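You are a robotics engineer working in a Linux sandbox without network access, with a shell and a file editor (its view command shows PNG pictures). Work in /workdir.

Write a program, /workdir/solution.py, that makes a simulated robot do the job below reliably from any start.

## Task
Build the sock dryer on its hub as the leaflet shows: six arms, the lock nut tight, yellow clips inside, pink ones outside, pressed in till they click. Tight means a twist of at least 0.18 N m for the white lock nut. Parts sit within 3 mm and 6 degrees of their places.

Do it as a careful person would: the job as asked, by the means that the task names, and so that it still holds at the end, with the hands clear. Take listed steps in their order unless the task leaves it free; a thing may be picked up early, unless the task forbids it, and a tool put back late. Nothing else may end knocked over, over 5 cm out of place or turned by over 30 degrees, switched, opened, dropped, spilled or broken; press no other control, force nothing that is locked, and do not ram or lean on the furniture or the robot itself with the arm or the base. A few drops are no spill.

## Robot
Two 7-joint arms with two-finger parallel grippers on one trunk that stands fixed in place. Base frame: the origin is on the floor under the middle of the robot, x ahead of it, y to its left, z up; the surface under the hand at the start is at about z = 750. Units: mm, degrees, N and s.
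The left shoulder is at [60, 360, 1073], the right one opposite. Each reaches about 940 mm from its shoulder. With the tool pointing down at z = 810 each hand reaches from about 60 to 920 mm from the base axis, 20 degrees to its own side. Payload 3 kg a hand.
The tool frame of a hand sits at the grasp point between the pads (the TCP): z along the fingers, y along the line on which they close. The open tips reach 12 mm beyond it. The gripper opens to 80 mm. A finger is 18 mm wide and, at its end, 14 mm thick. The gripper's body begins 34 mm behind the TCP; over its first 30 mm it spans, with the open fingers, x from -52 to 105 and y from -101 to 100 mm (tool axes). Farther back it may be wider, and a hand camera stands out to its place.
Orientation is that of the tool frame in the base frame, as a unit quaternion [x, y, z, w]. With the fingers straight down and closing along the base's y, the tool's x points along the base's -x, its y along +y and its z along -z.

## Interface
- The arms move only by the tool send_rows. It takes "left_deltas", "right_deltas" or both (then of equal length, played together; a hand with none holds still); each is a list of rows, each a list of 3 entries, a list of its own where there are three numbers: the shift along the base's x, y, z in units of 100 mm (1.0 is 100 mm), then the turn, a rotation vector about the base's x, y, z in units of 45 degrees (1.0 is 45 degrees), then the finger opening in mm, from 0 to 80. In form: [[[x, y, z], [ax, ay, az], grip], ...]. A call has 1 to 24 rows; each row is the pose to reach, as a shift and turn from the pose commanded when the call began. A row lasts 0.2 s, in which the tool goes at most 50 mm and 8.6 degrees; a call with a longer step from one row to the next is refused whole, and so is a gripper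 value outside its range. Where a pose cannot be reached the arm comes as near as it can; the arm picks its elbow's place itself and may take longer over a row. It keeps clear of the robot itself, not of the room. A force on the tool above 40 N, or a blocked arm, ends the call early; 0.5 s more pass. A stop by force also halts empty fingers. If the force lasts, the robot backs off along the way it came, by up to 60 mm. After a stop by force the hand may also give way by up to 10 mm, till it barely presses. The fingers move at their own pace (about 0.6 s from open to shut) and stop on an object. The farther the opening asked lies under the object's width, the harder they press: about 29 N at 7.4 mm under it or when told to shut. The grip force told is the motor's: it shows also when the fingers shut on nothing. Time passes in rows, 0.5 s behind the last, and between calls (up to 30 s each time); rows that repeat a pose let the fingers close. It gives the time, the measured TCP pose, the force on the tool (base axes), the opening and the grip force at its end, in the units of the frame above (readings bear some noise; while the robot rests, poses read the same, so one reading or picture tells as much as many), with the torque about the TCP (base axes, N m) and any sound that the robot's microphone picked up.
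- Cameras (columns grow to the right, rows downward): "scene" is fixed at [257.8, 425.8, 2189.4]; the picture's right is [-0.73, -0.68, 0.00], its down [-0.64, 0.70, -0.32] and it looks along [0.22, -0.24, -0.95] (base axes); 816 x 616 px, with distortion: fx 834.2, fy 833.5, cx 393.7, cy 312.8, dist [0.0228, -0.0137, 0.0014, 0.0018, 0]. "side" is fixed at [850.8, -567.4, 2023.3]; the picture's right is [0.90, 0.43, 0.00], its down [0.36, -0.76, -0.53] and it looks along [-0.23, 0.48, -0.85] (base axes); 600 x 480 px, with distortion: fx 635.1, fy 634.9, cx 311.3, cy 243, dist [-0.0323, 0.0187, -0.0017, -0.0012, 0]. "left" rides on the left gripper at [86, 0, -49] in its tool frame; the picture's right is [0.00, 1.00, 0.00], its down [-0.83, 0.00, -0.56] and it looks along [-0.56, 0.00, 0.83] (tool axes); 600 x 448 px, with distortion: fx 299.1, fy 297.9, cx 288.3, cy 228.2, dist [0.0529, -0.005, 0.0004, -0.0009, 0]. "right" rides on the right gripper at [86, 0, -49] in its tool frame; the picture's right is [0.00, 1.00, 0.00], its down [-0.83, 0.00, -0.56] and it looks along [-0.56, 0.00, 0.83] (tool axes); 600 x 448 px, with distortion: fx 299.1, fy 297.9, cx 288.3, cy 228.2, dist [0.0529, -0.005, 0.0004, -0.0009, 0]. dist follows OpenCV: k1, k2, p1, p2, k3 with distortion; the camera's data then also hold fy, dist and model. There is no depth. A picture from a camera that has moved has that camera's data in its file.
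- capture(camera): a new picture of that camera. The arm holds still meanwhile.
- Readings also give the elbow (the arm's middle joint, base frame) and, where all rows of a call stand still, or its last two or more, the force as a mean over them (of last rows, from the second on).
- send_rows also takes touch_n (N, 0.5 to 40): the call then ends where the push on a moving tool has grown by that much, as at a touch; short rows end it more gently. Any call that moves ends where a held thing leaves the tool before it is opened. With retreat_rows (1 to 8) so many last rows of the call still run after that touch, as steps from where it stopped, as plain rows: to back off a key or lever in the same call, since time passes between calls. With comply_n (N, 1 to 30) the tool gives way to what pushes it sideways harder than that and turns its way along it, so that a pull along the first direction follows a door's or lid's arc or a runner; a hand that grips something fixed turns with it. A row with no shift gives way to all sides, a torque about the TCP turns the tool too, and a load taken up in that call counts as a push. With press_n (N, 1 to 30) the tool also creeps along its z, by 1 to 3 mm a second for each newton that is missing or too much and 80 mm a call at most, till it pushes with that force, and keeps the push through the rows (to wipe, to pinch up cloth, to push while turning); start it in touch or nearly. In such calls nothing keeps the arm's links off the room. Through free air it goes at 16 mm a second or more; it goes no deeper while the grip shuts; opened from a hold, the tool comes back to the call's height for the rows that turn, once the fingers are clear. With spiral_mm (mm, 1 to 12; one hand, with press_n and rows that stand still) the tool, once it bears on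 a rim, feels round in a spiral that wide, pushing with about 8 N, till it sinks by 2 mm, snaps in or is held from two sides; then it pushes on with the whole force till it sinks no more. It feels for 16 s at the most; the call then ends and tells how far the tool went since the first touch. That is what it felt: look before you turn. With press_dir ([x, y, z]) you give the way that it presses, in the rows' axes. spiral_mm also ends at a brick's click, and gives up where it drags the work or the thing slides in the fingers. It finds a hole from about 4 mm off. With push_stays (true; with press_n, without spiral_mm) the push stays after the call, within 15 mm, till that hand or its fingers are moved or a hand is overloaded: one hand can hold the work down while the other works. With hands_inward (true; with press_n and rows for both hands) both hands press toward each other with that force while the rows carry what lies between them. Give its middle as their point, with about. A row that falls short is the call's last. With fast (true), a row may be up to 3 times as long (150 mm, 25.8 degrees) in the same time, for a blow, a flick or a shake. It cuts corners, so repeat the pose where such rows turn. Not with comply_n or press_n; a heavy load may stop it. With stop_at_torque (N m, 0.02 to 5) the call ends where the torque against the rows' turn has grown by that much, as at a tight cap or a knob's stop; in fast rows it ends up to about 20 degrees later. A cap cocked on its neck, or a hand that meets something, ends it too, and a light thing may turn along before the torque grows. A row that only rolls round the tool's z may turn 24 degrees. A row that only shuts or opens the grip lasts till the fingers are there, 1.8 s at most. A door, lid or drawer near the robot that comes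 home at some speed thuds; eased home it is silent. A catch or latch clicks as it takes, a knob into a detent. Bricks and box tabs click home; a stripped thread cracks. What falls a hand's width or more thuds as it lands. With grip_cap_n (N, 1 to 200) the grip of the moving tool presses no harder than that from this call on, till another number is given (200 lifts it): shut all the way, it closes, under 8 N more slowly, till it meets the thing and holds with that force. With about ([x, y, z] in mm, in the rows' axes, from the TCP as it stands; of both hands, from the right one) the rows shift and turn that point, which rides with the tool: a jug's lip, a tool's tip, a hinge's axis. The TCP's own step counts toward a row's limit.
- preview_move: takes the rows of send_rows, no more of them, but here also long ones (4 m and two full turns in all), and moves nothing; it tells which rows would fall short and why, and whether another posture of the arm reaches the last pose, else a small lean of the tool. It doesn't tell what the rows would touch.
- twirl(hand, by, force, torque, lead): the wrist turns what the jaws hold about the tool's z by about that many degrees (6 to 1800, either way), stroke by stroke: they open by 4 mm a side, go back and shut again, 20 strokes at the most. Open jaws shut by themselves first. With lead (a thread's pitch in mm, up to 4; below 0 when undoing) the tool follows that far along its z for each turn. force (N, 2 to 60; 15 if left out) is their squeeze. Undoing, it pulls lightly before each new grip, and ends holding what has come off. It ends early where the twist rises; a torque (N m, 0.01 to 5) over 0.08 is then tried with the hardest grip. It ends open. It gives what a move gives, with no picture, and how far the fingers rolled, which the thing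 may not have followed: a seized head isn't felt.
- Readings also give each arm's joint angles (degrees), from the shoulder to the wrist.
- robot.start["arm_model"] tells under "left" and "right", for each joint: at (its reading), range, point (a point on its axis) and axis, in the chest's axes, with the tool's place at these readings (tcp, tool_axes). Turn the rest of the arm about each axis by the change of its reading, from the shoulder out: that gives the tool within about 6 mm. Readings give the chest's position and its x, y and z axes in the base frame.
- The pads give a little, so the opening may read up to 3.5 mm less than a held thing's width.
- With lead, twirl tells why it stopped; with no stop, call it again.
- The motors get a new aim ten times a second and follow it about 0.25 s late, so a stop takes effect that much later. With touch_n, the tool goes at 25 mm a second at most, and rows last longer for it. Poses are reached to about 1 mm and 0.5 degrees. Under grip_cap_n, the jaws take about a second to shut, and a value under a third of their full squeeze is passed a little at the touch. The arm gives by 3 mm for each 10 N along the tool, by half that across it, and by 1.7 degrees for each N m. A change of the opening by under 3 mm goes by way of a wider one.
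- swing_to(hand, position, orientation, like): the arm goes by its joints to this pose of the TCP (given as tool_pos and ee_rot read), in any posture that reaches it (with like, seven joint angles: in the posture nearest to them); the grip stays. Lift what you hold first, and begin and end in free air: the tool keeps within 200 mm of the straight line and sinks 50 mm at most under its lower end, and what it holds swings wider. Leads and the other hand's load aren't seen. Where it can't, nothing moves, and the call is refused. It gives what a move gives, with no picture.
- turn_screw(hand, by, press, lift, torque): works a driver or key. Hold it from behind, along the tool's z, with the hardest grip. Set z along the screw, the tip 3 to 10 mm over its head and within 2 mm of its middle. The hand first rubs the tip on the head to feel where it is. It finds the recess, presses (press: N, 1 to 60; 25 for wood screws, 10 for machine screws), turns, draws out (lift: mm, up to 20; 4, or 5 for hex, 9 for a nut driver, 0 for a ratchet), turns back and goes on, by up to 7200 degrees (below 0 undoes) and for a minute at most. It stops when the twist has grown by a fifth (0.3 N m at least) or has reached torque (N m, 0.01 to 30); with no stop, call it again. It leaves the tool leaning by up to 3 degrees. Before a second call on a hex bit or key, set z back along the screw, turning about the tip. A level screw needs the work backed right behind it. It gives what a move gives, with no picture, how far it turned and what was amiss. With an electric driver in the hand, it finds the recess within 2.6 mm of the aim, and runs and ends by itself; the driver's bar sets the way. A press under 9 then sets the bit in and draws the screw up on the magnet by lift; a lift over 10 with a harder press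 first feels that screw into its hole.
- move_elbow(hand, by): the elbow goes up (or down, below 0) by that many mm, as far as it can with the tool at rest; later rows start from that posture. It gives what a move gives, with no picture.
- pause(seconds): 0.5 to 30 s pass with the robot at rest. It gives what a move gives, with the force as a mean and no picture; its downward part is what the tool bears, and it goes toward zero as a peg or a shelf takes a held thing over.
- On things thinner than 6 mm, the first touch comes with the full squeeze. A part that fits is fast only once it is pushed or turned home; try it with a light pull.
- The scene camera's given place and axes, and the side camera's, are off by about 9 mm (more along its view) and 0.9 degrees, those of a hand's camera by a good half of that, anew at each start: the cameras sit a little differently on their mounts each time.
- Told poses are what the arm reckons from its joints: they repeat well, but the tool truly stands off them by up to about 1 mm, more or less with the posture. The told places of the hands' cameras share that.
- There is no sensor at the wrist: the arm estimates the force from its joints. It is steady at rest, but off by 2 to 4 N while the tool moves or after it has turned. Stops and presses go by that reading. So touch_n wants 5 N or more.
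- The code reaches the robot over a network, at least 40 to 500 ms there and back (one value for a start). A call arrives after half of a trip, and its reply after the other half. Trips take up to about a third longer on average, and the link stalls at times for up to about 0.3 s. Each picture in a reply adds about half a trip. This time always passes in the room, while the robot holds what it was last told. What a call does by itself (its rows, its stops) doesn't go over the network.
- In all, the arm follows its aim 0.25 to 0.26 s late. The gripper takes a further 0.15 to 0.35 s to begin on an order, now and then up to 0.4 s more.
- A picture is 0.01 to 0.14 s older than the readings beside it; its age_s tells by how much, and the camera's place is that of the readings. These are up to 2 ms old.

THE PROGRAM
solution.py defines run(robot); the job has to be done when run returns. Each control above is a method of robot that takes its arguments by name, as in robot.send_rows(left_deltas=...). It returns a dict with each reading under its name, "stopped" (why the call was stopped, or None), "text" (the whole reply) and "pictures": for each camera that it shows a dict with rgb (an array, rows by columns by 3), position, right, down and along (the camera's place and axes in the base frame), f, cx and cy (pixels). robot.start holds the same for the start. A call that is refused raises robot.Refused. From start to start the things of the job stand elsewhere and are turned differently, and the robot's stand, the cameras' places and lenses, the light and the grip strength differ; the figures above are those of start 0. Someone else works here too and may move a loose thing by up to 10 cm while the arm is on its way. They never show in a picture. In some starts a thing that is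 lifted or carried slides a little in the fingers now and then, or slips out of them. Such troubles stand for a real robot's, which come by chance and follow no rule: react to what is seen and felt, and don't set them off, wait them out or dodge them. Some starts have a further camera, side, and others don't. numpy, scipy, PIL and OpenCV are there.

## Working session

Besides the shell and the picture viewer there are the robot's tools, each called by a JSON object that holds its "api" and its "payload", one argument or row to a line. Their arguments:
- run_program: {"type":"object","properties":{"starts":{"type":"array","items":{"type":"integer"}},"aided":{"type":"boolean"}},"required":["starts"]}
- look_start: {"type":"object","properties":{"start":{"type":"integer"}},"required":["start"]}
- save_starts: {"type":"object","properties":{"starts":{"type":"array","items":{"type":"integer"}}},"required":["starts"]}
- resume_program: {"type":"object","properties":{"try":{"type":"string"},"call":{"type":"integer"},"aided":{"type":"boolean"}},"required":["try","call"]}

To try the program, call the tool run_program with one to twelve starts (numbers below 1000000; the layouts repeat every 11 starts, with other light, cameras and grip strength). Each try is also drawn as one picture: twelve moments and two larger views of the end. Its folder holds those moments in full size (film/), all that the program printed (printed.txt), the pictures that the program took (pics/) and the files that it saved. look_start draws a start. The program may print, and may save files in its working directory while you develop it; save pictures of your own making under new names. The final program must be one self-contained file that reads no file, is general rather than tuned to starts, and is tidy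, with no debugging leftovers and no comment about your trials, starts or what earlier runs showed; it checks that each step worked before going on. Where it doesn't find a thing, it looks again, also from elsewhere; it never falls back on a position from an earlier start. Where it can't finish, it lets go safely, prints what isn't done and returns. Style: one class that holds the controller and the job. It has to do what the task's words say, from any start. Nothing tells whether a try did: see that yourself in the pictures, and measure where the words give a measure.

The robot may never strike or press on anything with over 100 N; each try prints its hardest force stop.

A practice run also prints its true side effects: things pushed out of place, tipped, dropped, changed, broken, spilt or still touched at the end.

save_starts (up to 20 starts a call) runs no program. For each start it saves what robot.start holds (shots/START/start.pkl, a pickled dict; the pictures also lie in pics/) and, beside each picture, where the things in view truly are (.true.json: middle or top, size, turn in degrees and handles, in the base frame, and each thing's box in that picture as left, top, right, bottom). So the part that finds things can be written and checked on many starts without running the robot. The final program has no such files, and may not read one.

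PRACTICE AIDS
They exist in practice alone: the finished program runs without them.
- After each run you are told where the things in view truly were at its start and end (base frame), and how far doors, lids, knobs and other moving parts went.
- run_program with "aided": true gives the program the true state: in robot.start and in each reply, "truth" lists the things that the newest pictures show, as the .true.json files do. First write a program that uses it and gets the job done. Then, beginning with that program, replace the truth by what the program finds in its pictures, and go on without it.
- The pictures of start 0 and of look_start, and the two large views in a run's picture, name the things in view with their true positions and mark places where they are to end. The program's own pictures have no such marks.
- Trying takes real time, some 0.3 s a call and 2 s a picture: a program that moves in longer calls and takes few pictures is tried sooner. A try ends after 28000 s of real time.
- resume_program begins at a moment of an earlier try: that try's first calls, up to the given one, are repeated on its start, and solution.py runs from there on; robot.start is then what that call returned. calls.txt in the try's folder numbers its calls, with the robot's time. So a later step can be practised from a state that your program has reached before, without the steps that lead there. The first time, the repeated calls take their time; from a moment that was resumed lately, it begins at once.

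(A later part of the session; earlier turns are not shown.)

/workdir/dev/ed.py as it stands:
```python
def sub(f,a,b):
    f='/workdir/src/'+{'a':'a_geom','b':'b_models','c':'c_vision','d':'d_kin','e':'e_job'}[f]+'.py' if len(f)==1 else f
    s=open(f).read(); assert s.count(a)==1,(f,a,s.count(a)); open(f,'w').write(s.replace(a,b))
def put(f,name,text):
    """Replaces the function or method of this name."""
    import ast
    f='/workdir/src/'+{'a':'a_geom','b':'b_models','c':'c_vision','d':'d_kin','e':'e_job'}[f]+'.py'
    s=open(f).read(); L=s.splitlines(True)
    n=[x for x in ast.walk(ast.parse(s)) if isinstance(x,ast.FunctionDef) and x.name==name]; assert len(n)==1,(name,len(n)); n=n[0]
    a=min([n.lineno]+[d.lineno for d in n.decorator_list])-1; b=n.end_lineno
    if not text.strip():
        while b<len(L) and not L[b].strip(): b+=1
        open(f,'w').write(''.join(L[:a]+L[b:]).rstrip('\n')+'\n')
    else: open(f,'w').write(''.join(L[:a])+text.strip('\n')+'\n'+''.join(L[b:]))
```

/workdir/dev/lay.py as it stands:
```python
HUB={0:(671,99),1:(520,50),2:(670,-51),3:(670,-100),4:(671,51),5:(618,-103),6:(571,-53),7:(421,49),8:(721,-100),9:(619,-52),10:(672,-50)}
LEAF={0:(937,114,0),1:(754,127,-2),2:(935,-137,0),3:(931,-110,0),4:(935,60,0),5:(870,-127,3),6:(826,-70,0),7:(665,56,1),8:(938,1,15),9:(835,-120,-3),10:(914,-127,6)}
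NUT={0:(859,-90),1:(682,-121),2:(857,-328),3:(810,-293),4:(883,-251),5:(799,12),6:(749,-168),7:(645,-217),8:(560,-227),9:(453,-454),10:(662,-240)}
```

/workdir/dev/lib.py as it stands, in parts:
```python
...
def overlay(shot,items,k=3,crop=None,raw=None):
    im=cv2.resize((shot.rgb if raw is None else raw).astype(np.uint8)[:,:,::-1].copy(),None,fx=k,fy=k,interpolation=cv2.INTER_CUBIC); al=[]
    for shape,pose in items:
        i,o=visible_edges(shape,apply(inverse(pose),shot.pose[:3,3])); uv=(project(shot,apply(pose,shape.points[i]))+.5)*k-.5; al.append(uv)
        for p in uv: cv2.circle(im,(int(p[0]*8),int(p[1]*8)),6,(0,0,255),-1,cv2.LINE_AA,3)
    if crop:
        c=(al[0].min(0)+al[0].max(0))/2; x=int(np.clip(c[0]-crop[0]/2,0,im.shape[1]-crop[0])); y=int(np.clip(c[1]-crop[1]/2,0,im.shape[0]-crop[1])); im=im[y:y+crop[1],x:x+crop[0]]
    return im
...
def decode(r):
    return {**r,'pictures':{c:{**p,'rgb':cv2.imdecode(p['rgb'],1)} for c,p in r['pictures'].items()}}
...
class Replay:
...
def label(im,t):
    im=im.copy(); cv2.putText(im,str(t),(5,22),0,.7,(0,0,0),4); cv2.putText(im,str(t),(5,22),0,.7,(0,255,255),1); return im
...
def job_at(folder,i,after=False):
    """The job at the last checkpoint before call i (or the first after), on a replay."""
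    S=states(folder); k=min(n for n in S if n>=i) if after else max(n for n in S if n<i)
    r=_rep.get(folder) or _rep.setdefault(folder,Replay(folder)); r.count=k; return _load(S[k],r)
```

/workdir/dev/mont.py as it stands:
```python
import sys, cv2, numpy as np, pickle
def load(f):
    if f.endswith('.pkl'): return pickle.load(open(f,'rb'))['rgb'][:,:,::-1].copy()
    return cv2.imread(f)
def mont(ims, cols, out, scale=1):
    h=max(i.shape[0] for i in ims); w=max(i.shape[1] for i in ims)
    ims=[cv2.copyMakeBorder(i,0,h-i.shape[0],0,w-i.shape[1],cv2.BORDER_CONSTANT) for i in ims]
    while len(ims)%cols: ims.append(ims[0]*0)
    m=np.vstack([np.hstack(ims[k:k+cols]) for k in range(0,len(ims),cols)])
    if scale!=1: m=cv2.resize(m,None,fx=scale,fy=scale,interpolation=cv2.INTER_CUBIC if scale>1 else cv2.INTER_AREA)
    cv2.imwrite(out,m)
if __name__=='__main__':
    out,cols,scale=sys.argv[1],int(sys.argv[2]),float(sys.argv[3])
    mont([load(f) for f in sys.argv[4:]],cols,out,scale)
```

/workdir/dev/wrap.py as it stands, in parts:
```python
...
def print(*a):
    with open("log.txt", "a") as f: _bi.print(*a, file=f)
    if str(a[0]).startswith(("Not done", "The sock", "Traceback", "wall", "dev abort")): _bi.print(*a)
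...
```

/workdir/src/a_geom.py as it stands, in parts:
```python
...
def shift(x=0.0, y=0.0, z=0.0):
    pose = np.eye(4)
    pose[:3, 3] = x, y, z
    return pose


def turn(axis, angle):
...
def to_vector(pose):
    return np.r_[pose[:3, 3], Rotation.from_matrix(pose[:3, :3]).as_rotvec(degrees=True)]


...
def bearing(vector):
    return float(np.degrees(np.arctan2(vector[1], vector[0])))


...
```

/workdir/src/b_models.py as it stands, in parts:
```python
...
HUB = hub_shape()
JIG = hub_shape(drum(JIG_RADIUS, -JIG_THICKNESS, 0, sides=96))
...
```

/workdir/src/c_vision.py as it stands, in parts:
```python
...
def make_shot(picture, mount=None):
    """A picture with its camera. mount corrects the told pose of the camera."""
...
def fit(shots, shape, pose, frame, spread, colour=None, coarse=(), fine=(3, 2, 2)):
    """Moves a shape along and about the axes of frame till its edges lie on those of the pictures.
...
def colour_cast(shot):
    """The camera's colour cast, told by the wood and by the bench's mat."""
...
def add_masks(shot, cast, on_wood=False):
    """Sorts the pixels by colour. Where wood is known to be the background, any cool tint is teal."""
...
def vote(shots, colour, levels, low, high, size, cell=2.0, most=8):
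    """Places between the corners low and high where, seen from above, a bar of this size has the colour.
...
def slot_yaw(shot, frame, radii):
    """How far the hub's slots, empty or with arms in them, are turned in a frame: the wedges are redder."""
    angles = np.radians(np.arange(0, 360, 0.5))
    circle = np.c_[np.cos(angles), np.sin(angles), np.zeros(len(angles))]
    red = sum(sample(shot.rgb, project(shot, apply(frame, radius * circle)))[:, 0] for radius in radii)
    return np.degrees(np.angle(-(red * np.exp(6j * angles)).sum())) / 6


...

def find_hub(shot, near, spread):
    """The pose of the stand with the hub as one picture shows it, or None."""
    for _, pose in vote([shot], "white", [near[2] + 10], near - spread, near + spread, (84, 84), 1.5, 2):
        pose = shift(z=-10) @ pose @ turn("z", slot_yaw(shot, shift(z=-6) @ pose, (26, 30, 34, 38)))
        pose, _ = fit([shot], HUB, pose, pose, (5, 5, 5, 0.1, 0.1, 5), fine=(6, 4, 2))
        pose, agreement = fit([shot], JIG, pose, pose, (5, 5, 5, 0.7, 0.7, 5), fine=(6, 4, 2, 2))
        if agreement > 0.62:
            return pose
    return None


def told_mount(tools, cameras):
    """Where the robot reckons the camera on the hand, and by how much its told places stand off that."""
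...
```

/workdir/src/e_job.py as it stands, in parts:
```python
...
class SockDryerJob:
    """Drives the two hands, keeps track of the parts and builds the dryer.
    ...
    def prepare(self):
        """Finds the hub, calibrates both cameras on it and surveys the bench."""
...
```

```bash
cd /workdir; cp -r src /tmp/src_v1; mkdir -p dev/old; cp -r src dev/old/src_v1; cat dev/simplan.py; sed -n 1,32p runs/011_start19/log.txt | grep -v found | cut -c1-250; grep -E "insert|hub|load" runs/011_start19/log.txt | cut -c1-150 | head -22; grep -E "look|found|again" runs/011_start21/log.txt | head -40 | cut -c1-120
```

```text
"""Offline: planner + paths on the 11 layouts, with an ideal robot."""
exec(open('dev/lib.py').read()); exec(open('dev/lay.py').read().replace('HUB','HUBS').replace('NUT','NUTS'))
NUTS.update({0:(863,-96),7:(674,-229),8:(578,-225)})
class Ideal:
    class Refused(Exception): pass
    def __init__(self,i):
        self.start=pickle.load(open(f'shots/{i}/start.pkl','rb')); self.r=dict(self.start); self.rows=0; self.count=0; self.T={}; self.C={h:make_chain(self.start,h) for h in HANDS}
        for h in HANDS:
            T=shift(*self.r[h+'_tool_pos']); T[:3,:3]=Rotation.from_quat(self.r[h+'_ee_rot']).as_matrix(); self.T[h]=T
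    def send_rows(self,**kw):
        h='left' if 'left_deltas' in kw else 'right'; P=[]; last=np.zeros(6); self.count+=1
        for d,a,g in kw[h+'_deltas']:
            v=np.r_[np.array(d)*100,np.array(a)*45]; s=v-last; last=v
            if np.linalg.norm(s[:3])>50 or np.linalg.norm(s[3:])>8.6: print('   !! long step',s)
            T=from_vector(np.r_[0,0,0,v[3:]])@self.T[h]; T[:3,3]=self.T[h][:3,3]+v[:3]; P.append(T)
        J,ok=postures(self.C[h],P,0)
        if not ok.all(): print('   !! unreachable rows',np.flatnonzero(~ok),J[~ok][0].round())
        if abs(np.diff(np.vstack([self.r[h+'_joint angles'],J]),axis=0)).max()>40: print('   !! joint jump',abs(np.diff(np.vstack([self.r[h+'_joint angles'],J]),axis=0)).max(0).round())
        self.rows+=len(P); self.T[h]=P[-1]; self.top=max(p[2,3] for p in P)
        self.r={**self.r,h+'_tool_pos':P[-1][:3,3].tolist(),h+'_ee_rot':Rotation.from_matrix(P[-1][:3,:3]).as_quat().tolist(),h+'_opening':g or 30,h+'_joint angles':J[-1].tolist()}
        return self.r
def world(i,rng=None):
    job=SockDryerJob(Ideal(i)); job.jig=job.hub=shift(*HUBS[i],828)@turn('z',30); job.leaflet=shift(*LEAF[i][:2],750)@turn('z',LEAF[i][2])
    add=lambda k,T: job.parts.append(SimpleNamespace(kind=KINDS[k],pose=T,seat=None,hold=None,seen_from=300))
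    T=json.load(open(f'shots/{i}/pics/000_scene.true.json'))['things']; pk=[]
    for t in T:
        k='arm' if 'arm' in t['name'] else t['name'].split()[0]
        P=shift(*t['centre'][:2],750+KINDS[k].stands)@turn('z',t['yaw'])@shift(1 if k=='arm' else 0); add(k,P)
        if k=='pink': pk.append(P)
    for j in (1,2): add('pink',shift(*(pk[3]-pk[0])[:3,3])@pk[j])
    add('nut',shift(*NUTS[i],750))
    return job
def play(job,kinds=KINDS):
    out=[]
    for name in kinds:
        kind=KINDS[name]; n=0
        while job.open_seats(kind) and n<14:
            n+=1
            p=job.plan(kind)
            if p is None:
                t=time.time(); O=[(*o,q) for q in job.loose(kind) for o in job.shoves(q) if np.isfinite(o[0])]
                if not O: out.append(f'FAIL {[q.pose[:2,3].round() for q in job.loose(kind)]}'); return out
                o=min(O,key=lambda o:o[0]); o[5].pose=o[4]; out.append(f'SHOVE {len(O)} {o[0]:.0f} {o[1].name} {to_vector(o[2]@DOWN).round()} -> {to_vector(o[4]).round()} {time.time()-t:.0f}s'); continue
            h,part,g=p.pick.hand,p.pick.part,p.pick.grasp
            job.travel(h,shift(*g.way)@g.pose,g.opening)
            if kind.stands and part.pose[2,2]>.95: job.rack_holes.append(part.pose)
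            h.load,part.hold,part.grasp,h.grip=part,g.hold,g,0
            job.move(h,*[shift(*o)@g.pose for o in p.pick.out]); P=p.goal.pose@turn('z',p.yaw); job.travel(h,shift(z=kind.hover)@P@inverse(g.hold))
            lean=round(angle_between(g.pose[:3,2],(0,0,-1)))
            out.append(f"{name[0]}{h.name[0].upper()}{'' if p.goal.final else '>REST'}{'' if g.site is kind.sites[0] or name=='nut' else '@%d'%(g.site.point[0] if name=='arm' else g.site.point[2])+('' if name=='arm' else '/%d'%bearing(g.site.axis))}{' p%d'%lean if lean else ''}{' s%d'%g.twist if g.twist else ''} {p.cost:.0f}")
            h.load,part.hold,part.pose=None,None,P; job.move(h,g.site.width+12,shift(z=16)@h.aim)
            if p.goal.final:
                part.seat=p.goal; p.goal.part=part
                if name=='nut': part.pose=job.jig@shift(z=ROOT_TOP)
    return out
if __name__=='__main__':
    for i in map(int,sys.argv[1:]):
        t=time.time(); job=world(i); out=play(job); print(i,'%.0fs'%(time.time()-t),'rows',job.robot.rows,' | '.join(out),flush=True)
[12 26s] calibrated left 4 [ 86.     0.13 -48.96 -26.79 -26.77  87.1 ] [ 0.23 -0.84 -0.51] [-2.52 -4.82 -5.59  0.03  0.2  -0.28] [ 720.03 -100.52  827.79    0.      0.     34.68] [0.   0.   0.21]
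[25 59s] calibrated right 3 [ 86.08  -0.1  -48.05 -26.84 -26.8   87.01] [-0.94  0.41  0.19] [ 3.54  0.31  5.    0.05 -0.18  0.01] [ 720.48 -100.3   827.95    0.      0.     29.92] [-0.45 -0.23  0.05]
[29 69s] jig [ 720.03 -100.52  828.      0.      0.     34.68] leaflet [939.1    0.48 750.     0.     0.    14.  ]
[29 69s] look [ 475. -215.  750.] [1, 0, 0, 0]
[31 74s] PLAN arm left [813. 208.] -> [714. -16.] seat site (26, 0, 11.7) 90 lean 24 twist 0 cost 40 40
[32 82s] elbow right [[-25.0, -59.0, -0.0, 142.0, 0.0, 97.0, -26.0], [30.0, -70.0, -25.0, 139.0, -24.0, 107.0, 13.0]] [ 13.56 262.73  56.82]
[35 89s]    again arm [540. -72. 750.  -0.   0.  83.] score 0.38 view 0.72 d 514 moved [ 13.16 178.35]
[35 89s]   hover [ 0.29 -0.51 -0.13 -0.    0.   -0.01] d 159.31 known True
[36 93s]   grip 13.3 27.9 [-1.1 -0.7 -0.6] [0.16 0.17 0.16 0.09 0.24 0.07]
[39 98s]   load [-1.11  0.15  0.59 -0.01 -0.17  0.08] score 0.69 merit 0.69 0.73
[39 98s]   hub [ 0. -0. -1.] score 0.0 view 0.01
    [40] send_rows: stopped in row 12 (left hand): the force on the tool changed by as much as was asked | 
[40 102s]   insert [1.01 0.22 2.7 ] F [ 0.7 -0.5  3.4] 
[39 98s]   load [-1.11  0.15  0.59 -0.01 -0.17  0.08] score 0.69 merit 0.69 0.73
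[39 98s]   hub [ 0. -0. -1.] score 0.0 view 0.01
[40 102s]   insert [1.01 0.22 2.7 ] F [ 0.7 -0.5  3.4] 
[41 120s]   insert [ 4.61 -1.38 -0.9 ] F [ 0.6  1.4 12.5] 
[50 140s]   load [ 0.29  0.15 -0.84  0.04 -0.58  0.19] score 0.82 merit 0.82 0.82
[50 140s]   hub [-0.16 -0.21  0.74] score 0.35 view 0.79
[51 143s]   insert [ 0.45 -0.68 10.55] F [ 4.4 -1.9  2.7] 
[52 150s]   insert [-0.95  2.42 -0.25] F [ 3.4 -1.5  2.8] 
[61 171s]   load [-0.13  0.14 -0.14 -0.06  0.19  0.11] score 0.82 merit 0.82 0.82
[61 171s]   hub [ 0.3  -0.09 -3.16] score 0.96 view 0.07
[62 175s]   insert [ 0.2  -0.01 10.66] F [-3.3 -2.2 -2.2] 
[63 180s]   insert [ 1.3   2.19 -0.14] F [-1.7 -1.7 -1.1] 
[74 208s]   load [-0.51 -0.06 -0.02  0.14  0.35 -0.01] score 0.77 merit 0.77 0.81
[74 208s]   hub [ 0. -0. -1.] score 0.0 view 0.02
[75 212s]   insert [ 1.34 -0.09  9.73] F [-0.6 -0.6 -0.7] 
[76 216s]   insert [-0.86 -1.69 -0.87] F [-0.9 -1.7 -0.7] 
[85 235s]   load [0.23 0.01 0.15 0.09 0.03 0.04] score 0.71 merit 0.71 0.75
[85 235s]   hub [ 0. -0. -1.] score 0.0 view 0.04
[86 239s]   insert [ 0.71  0.41 10.1 ] F [ 1.5 -0.6 -0.8] 
[87 243s]   insert [-2.09  0.71 -0.7 ] F [ 1.  -2.9  0.8] 
[99 282s]   load [-0.38  0.23  1.76 -0.49  2.06  3.56] score 0.79 merit -0.14 0.76
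[104 298s]   load [ 0.05  0.01  0.22 -0.08 -0.33 -0.19] score 0.79 merit 0.76 0.8
[14 31s]    found arm [704. 246. 750.   0.  -0.  -3.] score 0.78 d 431
[14 31s]    found arm [ 617.  187.  750.   -0.    0. -177.] score 0.75 d 361
[14 31s]    found arm [ 775.  161.  750.    0.   -0. -176.] score 0.72 d 469
[14 31s]    found arm [558. 292. 750.   0.  -0. -54.] score 0.87 d 364
[14 31s]    found arm [774. 339. 750.  -0.  -0.  60.] score 0.9 d 513
[14 31s]    found arm [908. 220. 750.   0.  -0.  12.] score 0.82 d 587
[28 66s]    found lock nut [ 661. -231.  750.    0.   -0.   -1.] score 0.75 d 388
[28 66s]    found yellow clip [ 536. -196.  766.    0.   -0.  -20.] score 0.82 d 305
[28 66s]    found yellow clip [ 532. -241.  766.    0.   -0.   -8.] score 0.96 d 302
[28 66s]    found yellow clip [ 582. -201.  766.    0.   -0.  -17.] score 0.73 d 328
[28 66s]    found yellow clip [ 577. -245.  766.    0.    0.   -5.] score 0.88 d 324
[28 66s]    found yellow clip [ 528. -286.  766.   -0.   -0.   -0.] score 0.79 d 306
[28 66s]    found yellow clip [ 573. -290.  766.   -0.   -0.    2.] score 0.77 d 328
[28 66s]    found pink clip [ 781. -335.  766.   -0.   -0.  -14.] score 0.8 d 481
[28 66s]    found pink clip [ 791. -291.  766.   -0.   -0.  153.] score 0.69 d 481
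[28 66s]    found pink clip [ 814. -389.  766.   -0.    0.   -7.] score 0.63 d 522
[28 66s]    found pink clip [ 770. -379.  766.   -0.   -0.   -9.] score 0.63 d 484
[30 71s]    found pink clip [ 827. -346.  766.    0.   -0.  -15.] score 0.93 d 332
[30 71s] look [ 426. -164.  750.] [0, 0, 0, 1]
[33 78s] look [ 578. -303.  750.] [0, 0, 0, 1]
[36 83s] look [ 784. -294.  750.] [0, 0, 0, 1]
[38 86s] look [ 924. -142.  750.] [0, 0, 0, 1]
[41 91s] look [924.  43. 750.] [0, 0, 0, 1]
[45 109s] look [784. 195. 750.] [0, 0, 0, 1]
[47 112s] look [578. 204. 750.] [0, 0, 0, 1]
[49 115s] look [426.  64. 750.] [0, 0, 0, 1]
[51 118s] look [670. -50. 828.] [0, 0, 0, 1]
[53 121s] look [401. 335. 750.] [0, 0, 0, 1]
[55 125s] look [629. 419. 750.] [0, 0, 0, 1]
[57 128s] look [869. 376. 750.] [0, 0, 0, 1]
[59 132s] look [ 869. -476.  750.] [0, 0, 0, 1]
[62 140s]    found pink clip [ 837. -303.  766.    0.    0.  -25.] score 0.69 d 362
[230 720s] look [790.   2. 828.] [0, 0, 0, 1]
[289 862s] look [ 426. -164.  750.] [0, 0, 0, 1]
[291 865s] look [ 578. -303.  750.] [0, 0, 0, 1]
[293 868s] look [ 784. -294.  750.] [0, 0, 0, 1]
[295 872s] look [ 924. -142.  750.] [0, 0, 0, 1]
[297 875s] look [924.  43. 750.] [0, 0, 0, 1]
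[300 885s] look [784. 195. 750.] [0, 0, 0, 1]
[302 888s] look [578. 204. 750.] [0, 0, 0, 1]
```

```bash
cd /workdir; cat > /tmp/t.py <<'E'
exec(open('/workdir/dev/lib.py').read())
run='runs/011_start19'
job=SockDryerJob(Replay(run)); ims=[]
fh=find_hub
def find_hub(shot,near,spread):
    r=fh(shot,near,spread)
    v=vote([shot], "white", [near[2] + 10], near - spread, near + spread, (84, 84), 1.5, 2)
    y=[slot_yaw(shot, shift(z=-6) @ p, (26, 30, 34, 38)) for _,p in v]
    print(job.robot.count, None if r is None else to_vector(r), np.round(y,1), [p[:3,3] for _,p in v], None if r is None else (fit([shot],JIG,r,r,(.1,)*6)[1],fit([shot],HUB,r,r,(.1,)*6)[1]))
    ims.append(label(overlay(shot,[(HUB,r if r is not None else shift(*near))],3,(560,480)),job.robot.count))
    return r
job.prepare()
mont(ims,3,'v/a.png',1)
E
python3 /tmp/t.py 2>&1 | grep -v found | cut -c1-200; grep -h calibrated runs/011*/log.txt | sed 's/.*calibrated \([a-z]* [0-9]\).*\] \(\[[^]]*\]\) \[[^]]*\]$/\1 \2/' | tr -s ' ' | paste - -
```

```text
3 [ 727.5  -102.33  825.77   -0.1    -0.03   29.55] [29.4] [array([ 725., -102.,  838.])] (0.8847081753515847, 0.8082488707677251)
6 [ 714.2  -103.18  823.04    0.09   -0.06   29.58] [30.] [array([ 717.5 , -103.33,  838.  ])] (0.818829630126184, 0.7433098658187471)
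8 [ 718.52 -108.47  828.76    0.08   -0.24   -2.94] [-2.8] [array([ 716.  , -112.33,  838.  ])] (0.621284612884881, 0.49996618478519367)
10 [ 725.62 -106.66  826.16    0.01    0.08  -30.46] [-26.5] [array([ 723.5 , -104.83,  838.  ])] (0.8593914469302643, 0.8166511995417057)
12 [727.66 -99.84 824.89  -0.09  -0.19  29.57] [23.6] [array([723.5 , -98.83, 838.  ])] (0.8885063244742585, 0.8388018802755917)
[12] calibrated left 4 [ 86.     0.13 -48.96 -26.79 -26.77  87.1 ] [ 0.23 -0.84 -0.51] [-2.52 -4.82 -5.59  0.03  0.2  -0.28] [ 720.03 -100.52  827.79    0.      0.     34.68] [0.   0.   0.21]
19 None [1.4] [array([722.03, -98.52, 838.  ])] None
21 [721.23 -95.81 831.7   -0.16   0.06  29.98] [29.8] [array([720.53, -97.02, 838.  ])] (0.8436236544232639, 0.7832553723947177)
23 [ 718.31 -103.96  832.25    0.16    0.04  -30.  ] [-28.5] [array([ 720.53, -101.52,  838.  ])] (0.8822289041060493, 0.8221669745589325)
25 [ 715.3  -100.4   831.88   -0.09   -0.24   29.97] [29.6] [array([ 716.03, -101.52,  838.  ])] (0.8050973700151242, 0.7650920324433191)
[25] calibrated right 3 [ 86.08  -0.1  -48.05 -26.84 -26.8   87.01] [-0.94  0.41  0.19] [ 3.54  0.31  5.    0.05 -0.18  0.01] [ 720.48 -100.3   827.95    0.      0.     29.92] [-0.45 -0.23  0.05]
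[29] jig [ 720.03 -100.52  828.      0.      0.     34.68] leaflet [939.1    0.48 750.     0.     0.    14.  ]
[29] look [ 475. -215.  750.] [1, 0, 0, 0]
right 3 [669.54 100.04 828.02 0. 0. 29.85]	left 4 [669.76 99.76 828.1 0. 0. 24.72]
right 3 [519.93 49.81 828.03 0. 0. -29.97]	left 3 [520.23 50.14 827.9 0. 0. -30.11]
left 3 [669.28 -50.1 828.01 0. 0. 30.28]	right 3 [669.46 -50.29 828. 0. 0. 30.07]
left 3 [ 669.94 -100.04 828.01 0. 0. 30.02]	right 3 [670.23 -99.57 827.93 0. 0. 30.18]
right 3 [670.8 48.92 828.03 0. 0. 29.8 ]	left 3 [670.22 49.16 827.96 0. 0. 29.84]
left 3 [ 619.7 -100.34 828.08 0. 0. 29.97]	right 3 [619.43 -99.84 827.86 0. 0. 30.2 ]
left 3 [569.87 -50.27 827.99 0. 0. 29.74]	right 3 [570.13 -49.95 827.96 0. 0. 29.85]
right 3 [419.96 49.84 828.03 0. 0. 30.09]	left 3 [420.4 50.39 828.02 0. 0. 30.04]
left 4 [ 720.03 -100.52 827.79 0. 0. 34.68]	right 3 [ 720.48 -100.3 827.95 0. 0. 29.92]
left 3 [620.93 -51.19 828.11 0. 0. 29.74]	right 3 [620.52 -49.88 827.95 0. 0. 29.91]
left 3 [670.22 -49.63 827.98 0. 0. 30.15]	right 3 [669.89 -49.88 827.97 0. 0. 30.17]
left 3 [ 670.28 -100.25 827.96 0. 0. 30.11]	right 3 [670.98 -99.95 827.91 0. 0. 30.46]
```

View /workdir/v/a.png

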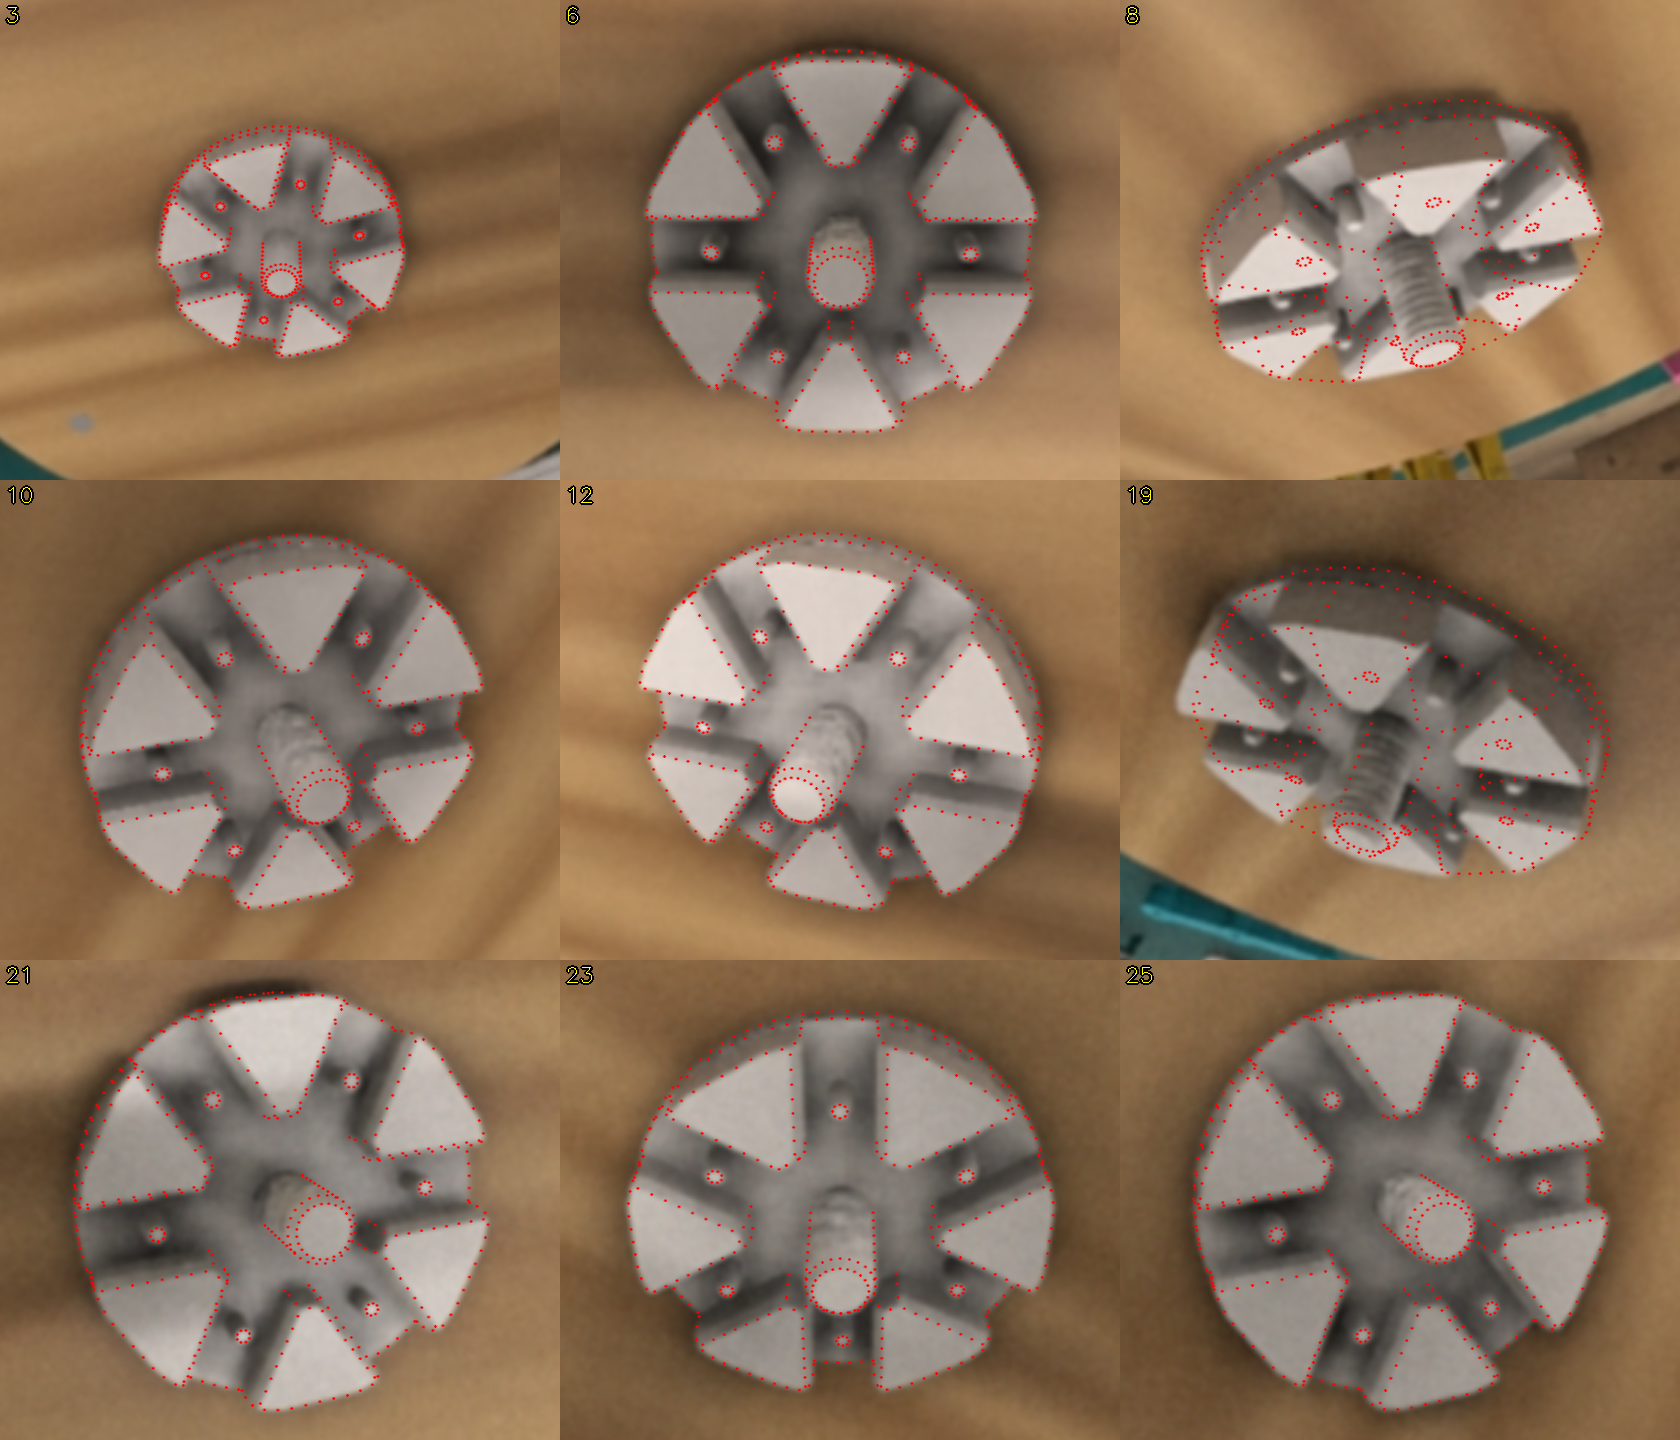

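```bash
cd /workdir; cat > /tmp/e.py <<'E'
exec(open('/workdir/dev/ed.py').read())
put('c','find_hub','''
def find_hub(shot, near, spread):
    """The pose of the stand with the hub as one picture shows it, or None."""
    places = vote([shot], "white", [near[2] + 12], near - spread, near + spread, (84, 84), 1.5, 2)
    best = 0.68, None
    for (_, place), yaw in product(places, range(0, 60, 10)):
        pose = shift(z=-12) @ place @ turn("z", yaw)
        pose, _ = fit([shot], HUB, pose, pose, (5, 5, 5, 0.1, 0.1, 5), fine=(6, 4, 2))
        pose, agreement = fit([shot], JIG, pose, pose, (5, 5, 5, 0.7, 0.7, 5), fine=(6, 4, 2, 2))
        best = max(best, (agreement, pose), key=lambda found: found[0])
    return best[1]
''')
E
python3 /tmp/e.py; cat > /tmp/t.py <<'E'
exec(open('/workdir/dev/lib.py').read())
for run in sorted(glob.glob('runs/011*')):
    job=job_at(run,60); R=job.robot.rec; out=[]
    for i,(n,k,r) in enumerate(R[:30]):
        if n!='capture': continue
        s=make_shot(decode(r)['pictures'][k['camera']]); add_masks(s,np.nan_to_num(colour_cast(s)))
        if np.linalg.norm(s.pose[:3,3]-job.jig[:3,3])>230 and i>4: continue
        p=find_hub(s,job.jig[:3,3]+[5,-4,0],25)
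        out.append('None' if p is None else '%.1f/%.2f'%(bearing(p[:,0])%60,fit([s],JIG,p,p,(.1,)*6)[1]))
    print(run,*out)
E
time python3 /tmp/t.py
```

```text
runs/011_start11 29.3/0.87 29.3/0.82 29.5/0.88 29.3/0.85 29.4/0.83 30.0/0.84 29.7/0.88 29.9/0.87 30.0/0.86
runs/011_start12 30.1/0.86 30.1/0.83 30.1/0.87 30.2/0.89 30.2/0.84 29.8/0.83 30.2/0.88 29.9/0.88 29.9/0.83
runs/011_start13 29.5/0.87 29.9/0.87 29.2/0.80 29.3/0.80 29.6/0.86 30.2/0.89 30.3/0.85 30.4/0.88 30.3/0.85
runs/011_start14 30.4/0.89 30.3/0.82 30.4/0.88 30.4/0.86 30.3/0.85 30.2/0.89 30.4/0.83 30.4/0.87 30.4/0.81
runs/011_start15 29.6/0.86 29.8/0.85 29.6/0.84 29.6/0.83 29.6/0.82 30.3/0.84 30.0/0.80 30.2/0.80 29.9/0.79
runs/011_start16 29.8/0.89 29.9/0.83 29.6/0.89 29.7/0.89 29.8/0.89 30.1/0.82 30.3/0.87 30.1/0.87 30.2/0.81
runs/011_start17 29.5/0.87 29.6/0.86 29.4/0.86 29.4/0.87 29.6/0.85 30.4/0.81 30.1/0.89 30.3/0.90 30.5/0.81
runs/011_start18 29.6/0.88 29.9/0.90 29.8/0.83 29.7/0.88 29.9/0.83 29.7/0.89 29.6/0.85 29.7/0.87 29.7/0.87
runs/011_start19 29.6/0.88 29.6/0.80 29.6/0.88 29.5/0.84 29.6/0.87 30.0/0.87 30.0/0.83 30.0/0.89 30.0/0.79
runs/011_start20 29.2/0.88 29.2/0.89 29.2/0.82 29.1/0.88 29.1/0.85 30.0/0.81 30.1/0.85 29.9/0.86 30.0/0.79Traceback (most recent call last):
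  File "/tmp/t.py", line 7, in <module>
    if np.linalg.norm(s.pose[:3,3]-job.jig[:3,3])>230 and i>4: continue
                                   ~~~~~~~^^^^^^
TypeError: 'NoneType' object is not subscriptable

real	0m40.235s
user	0m39.558s
sys	0m0.521s
```

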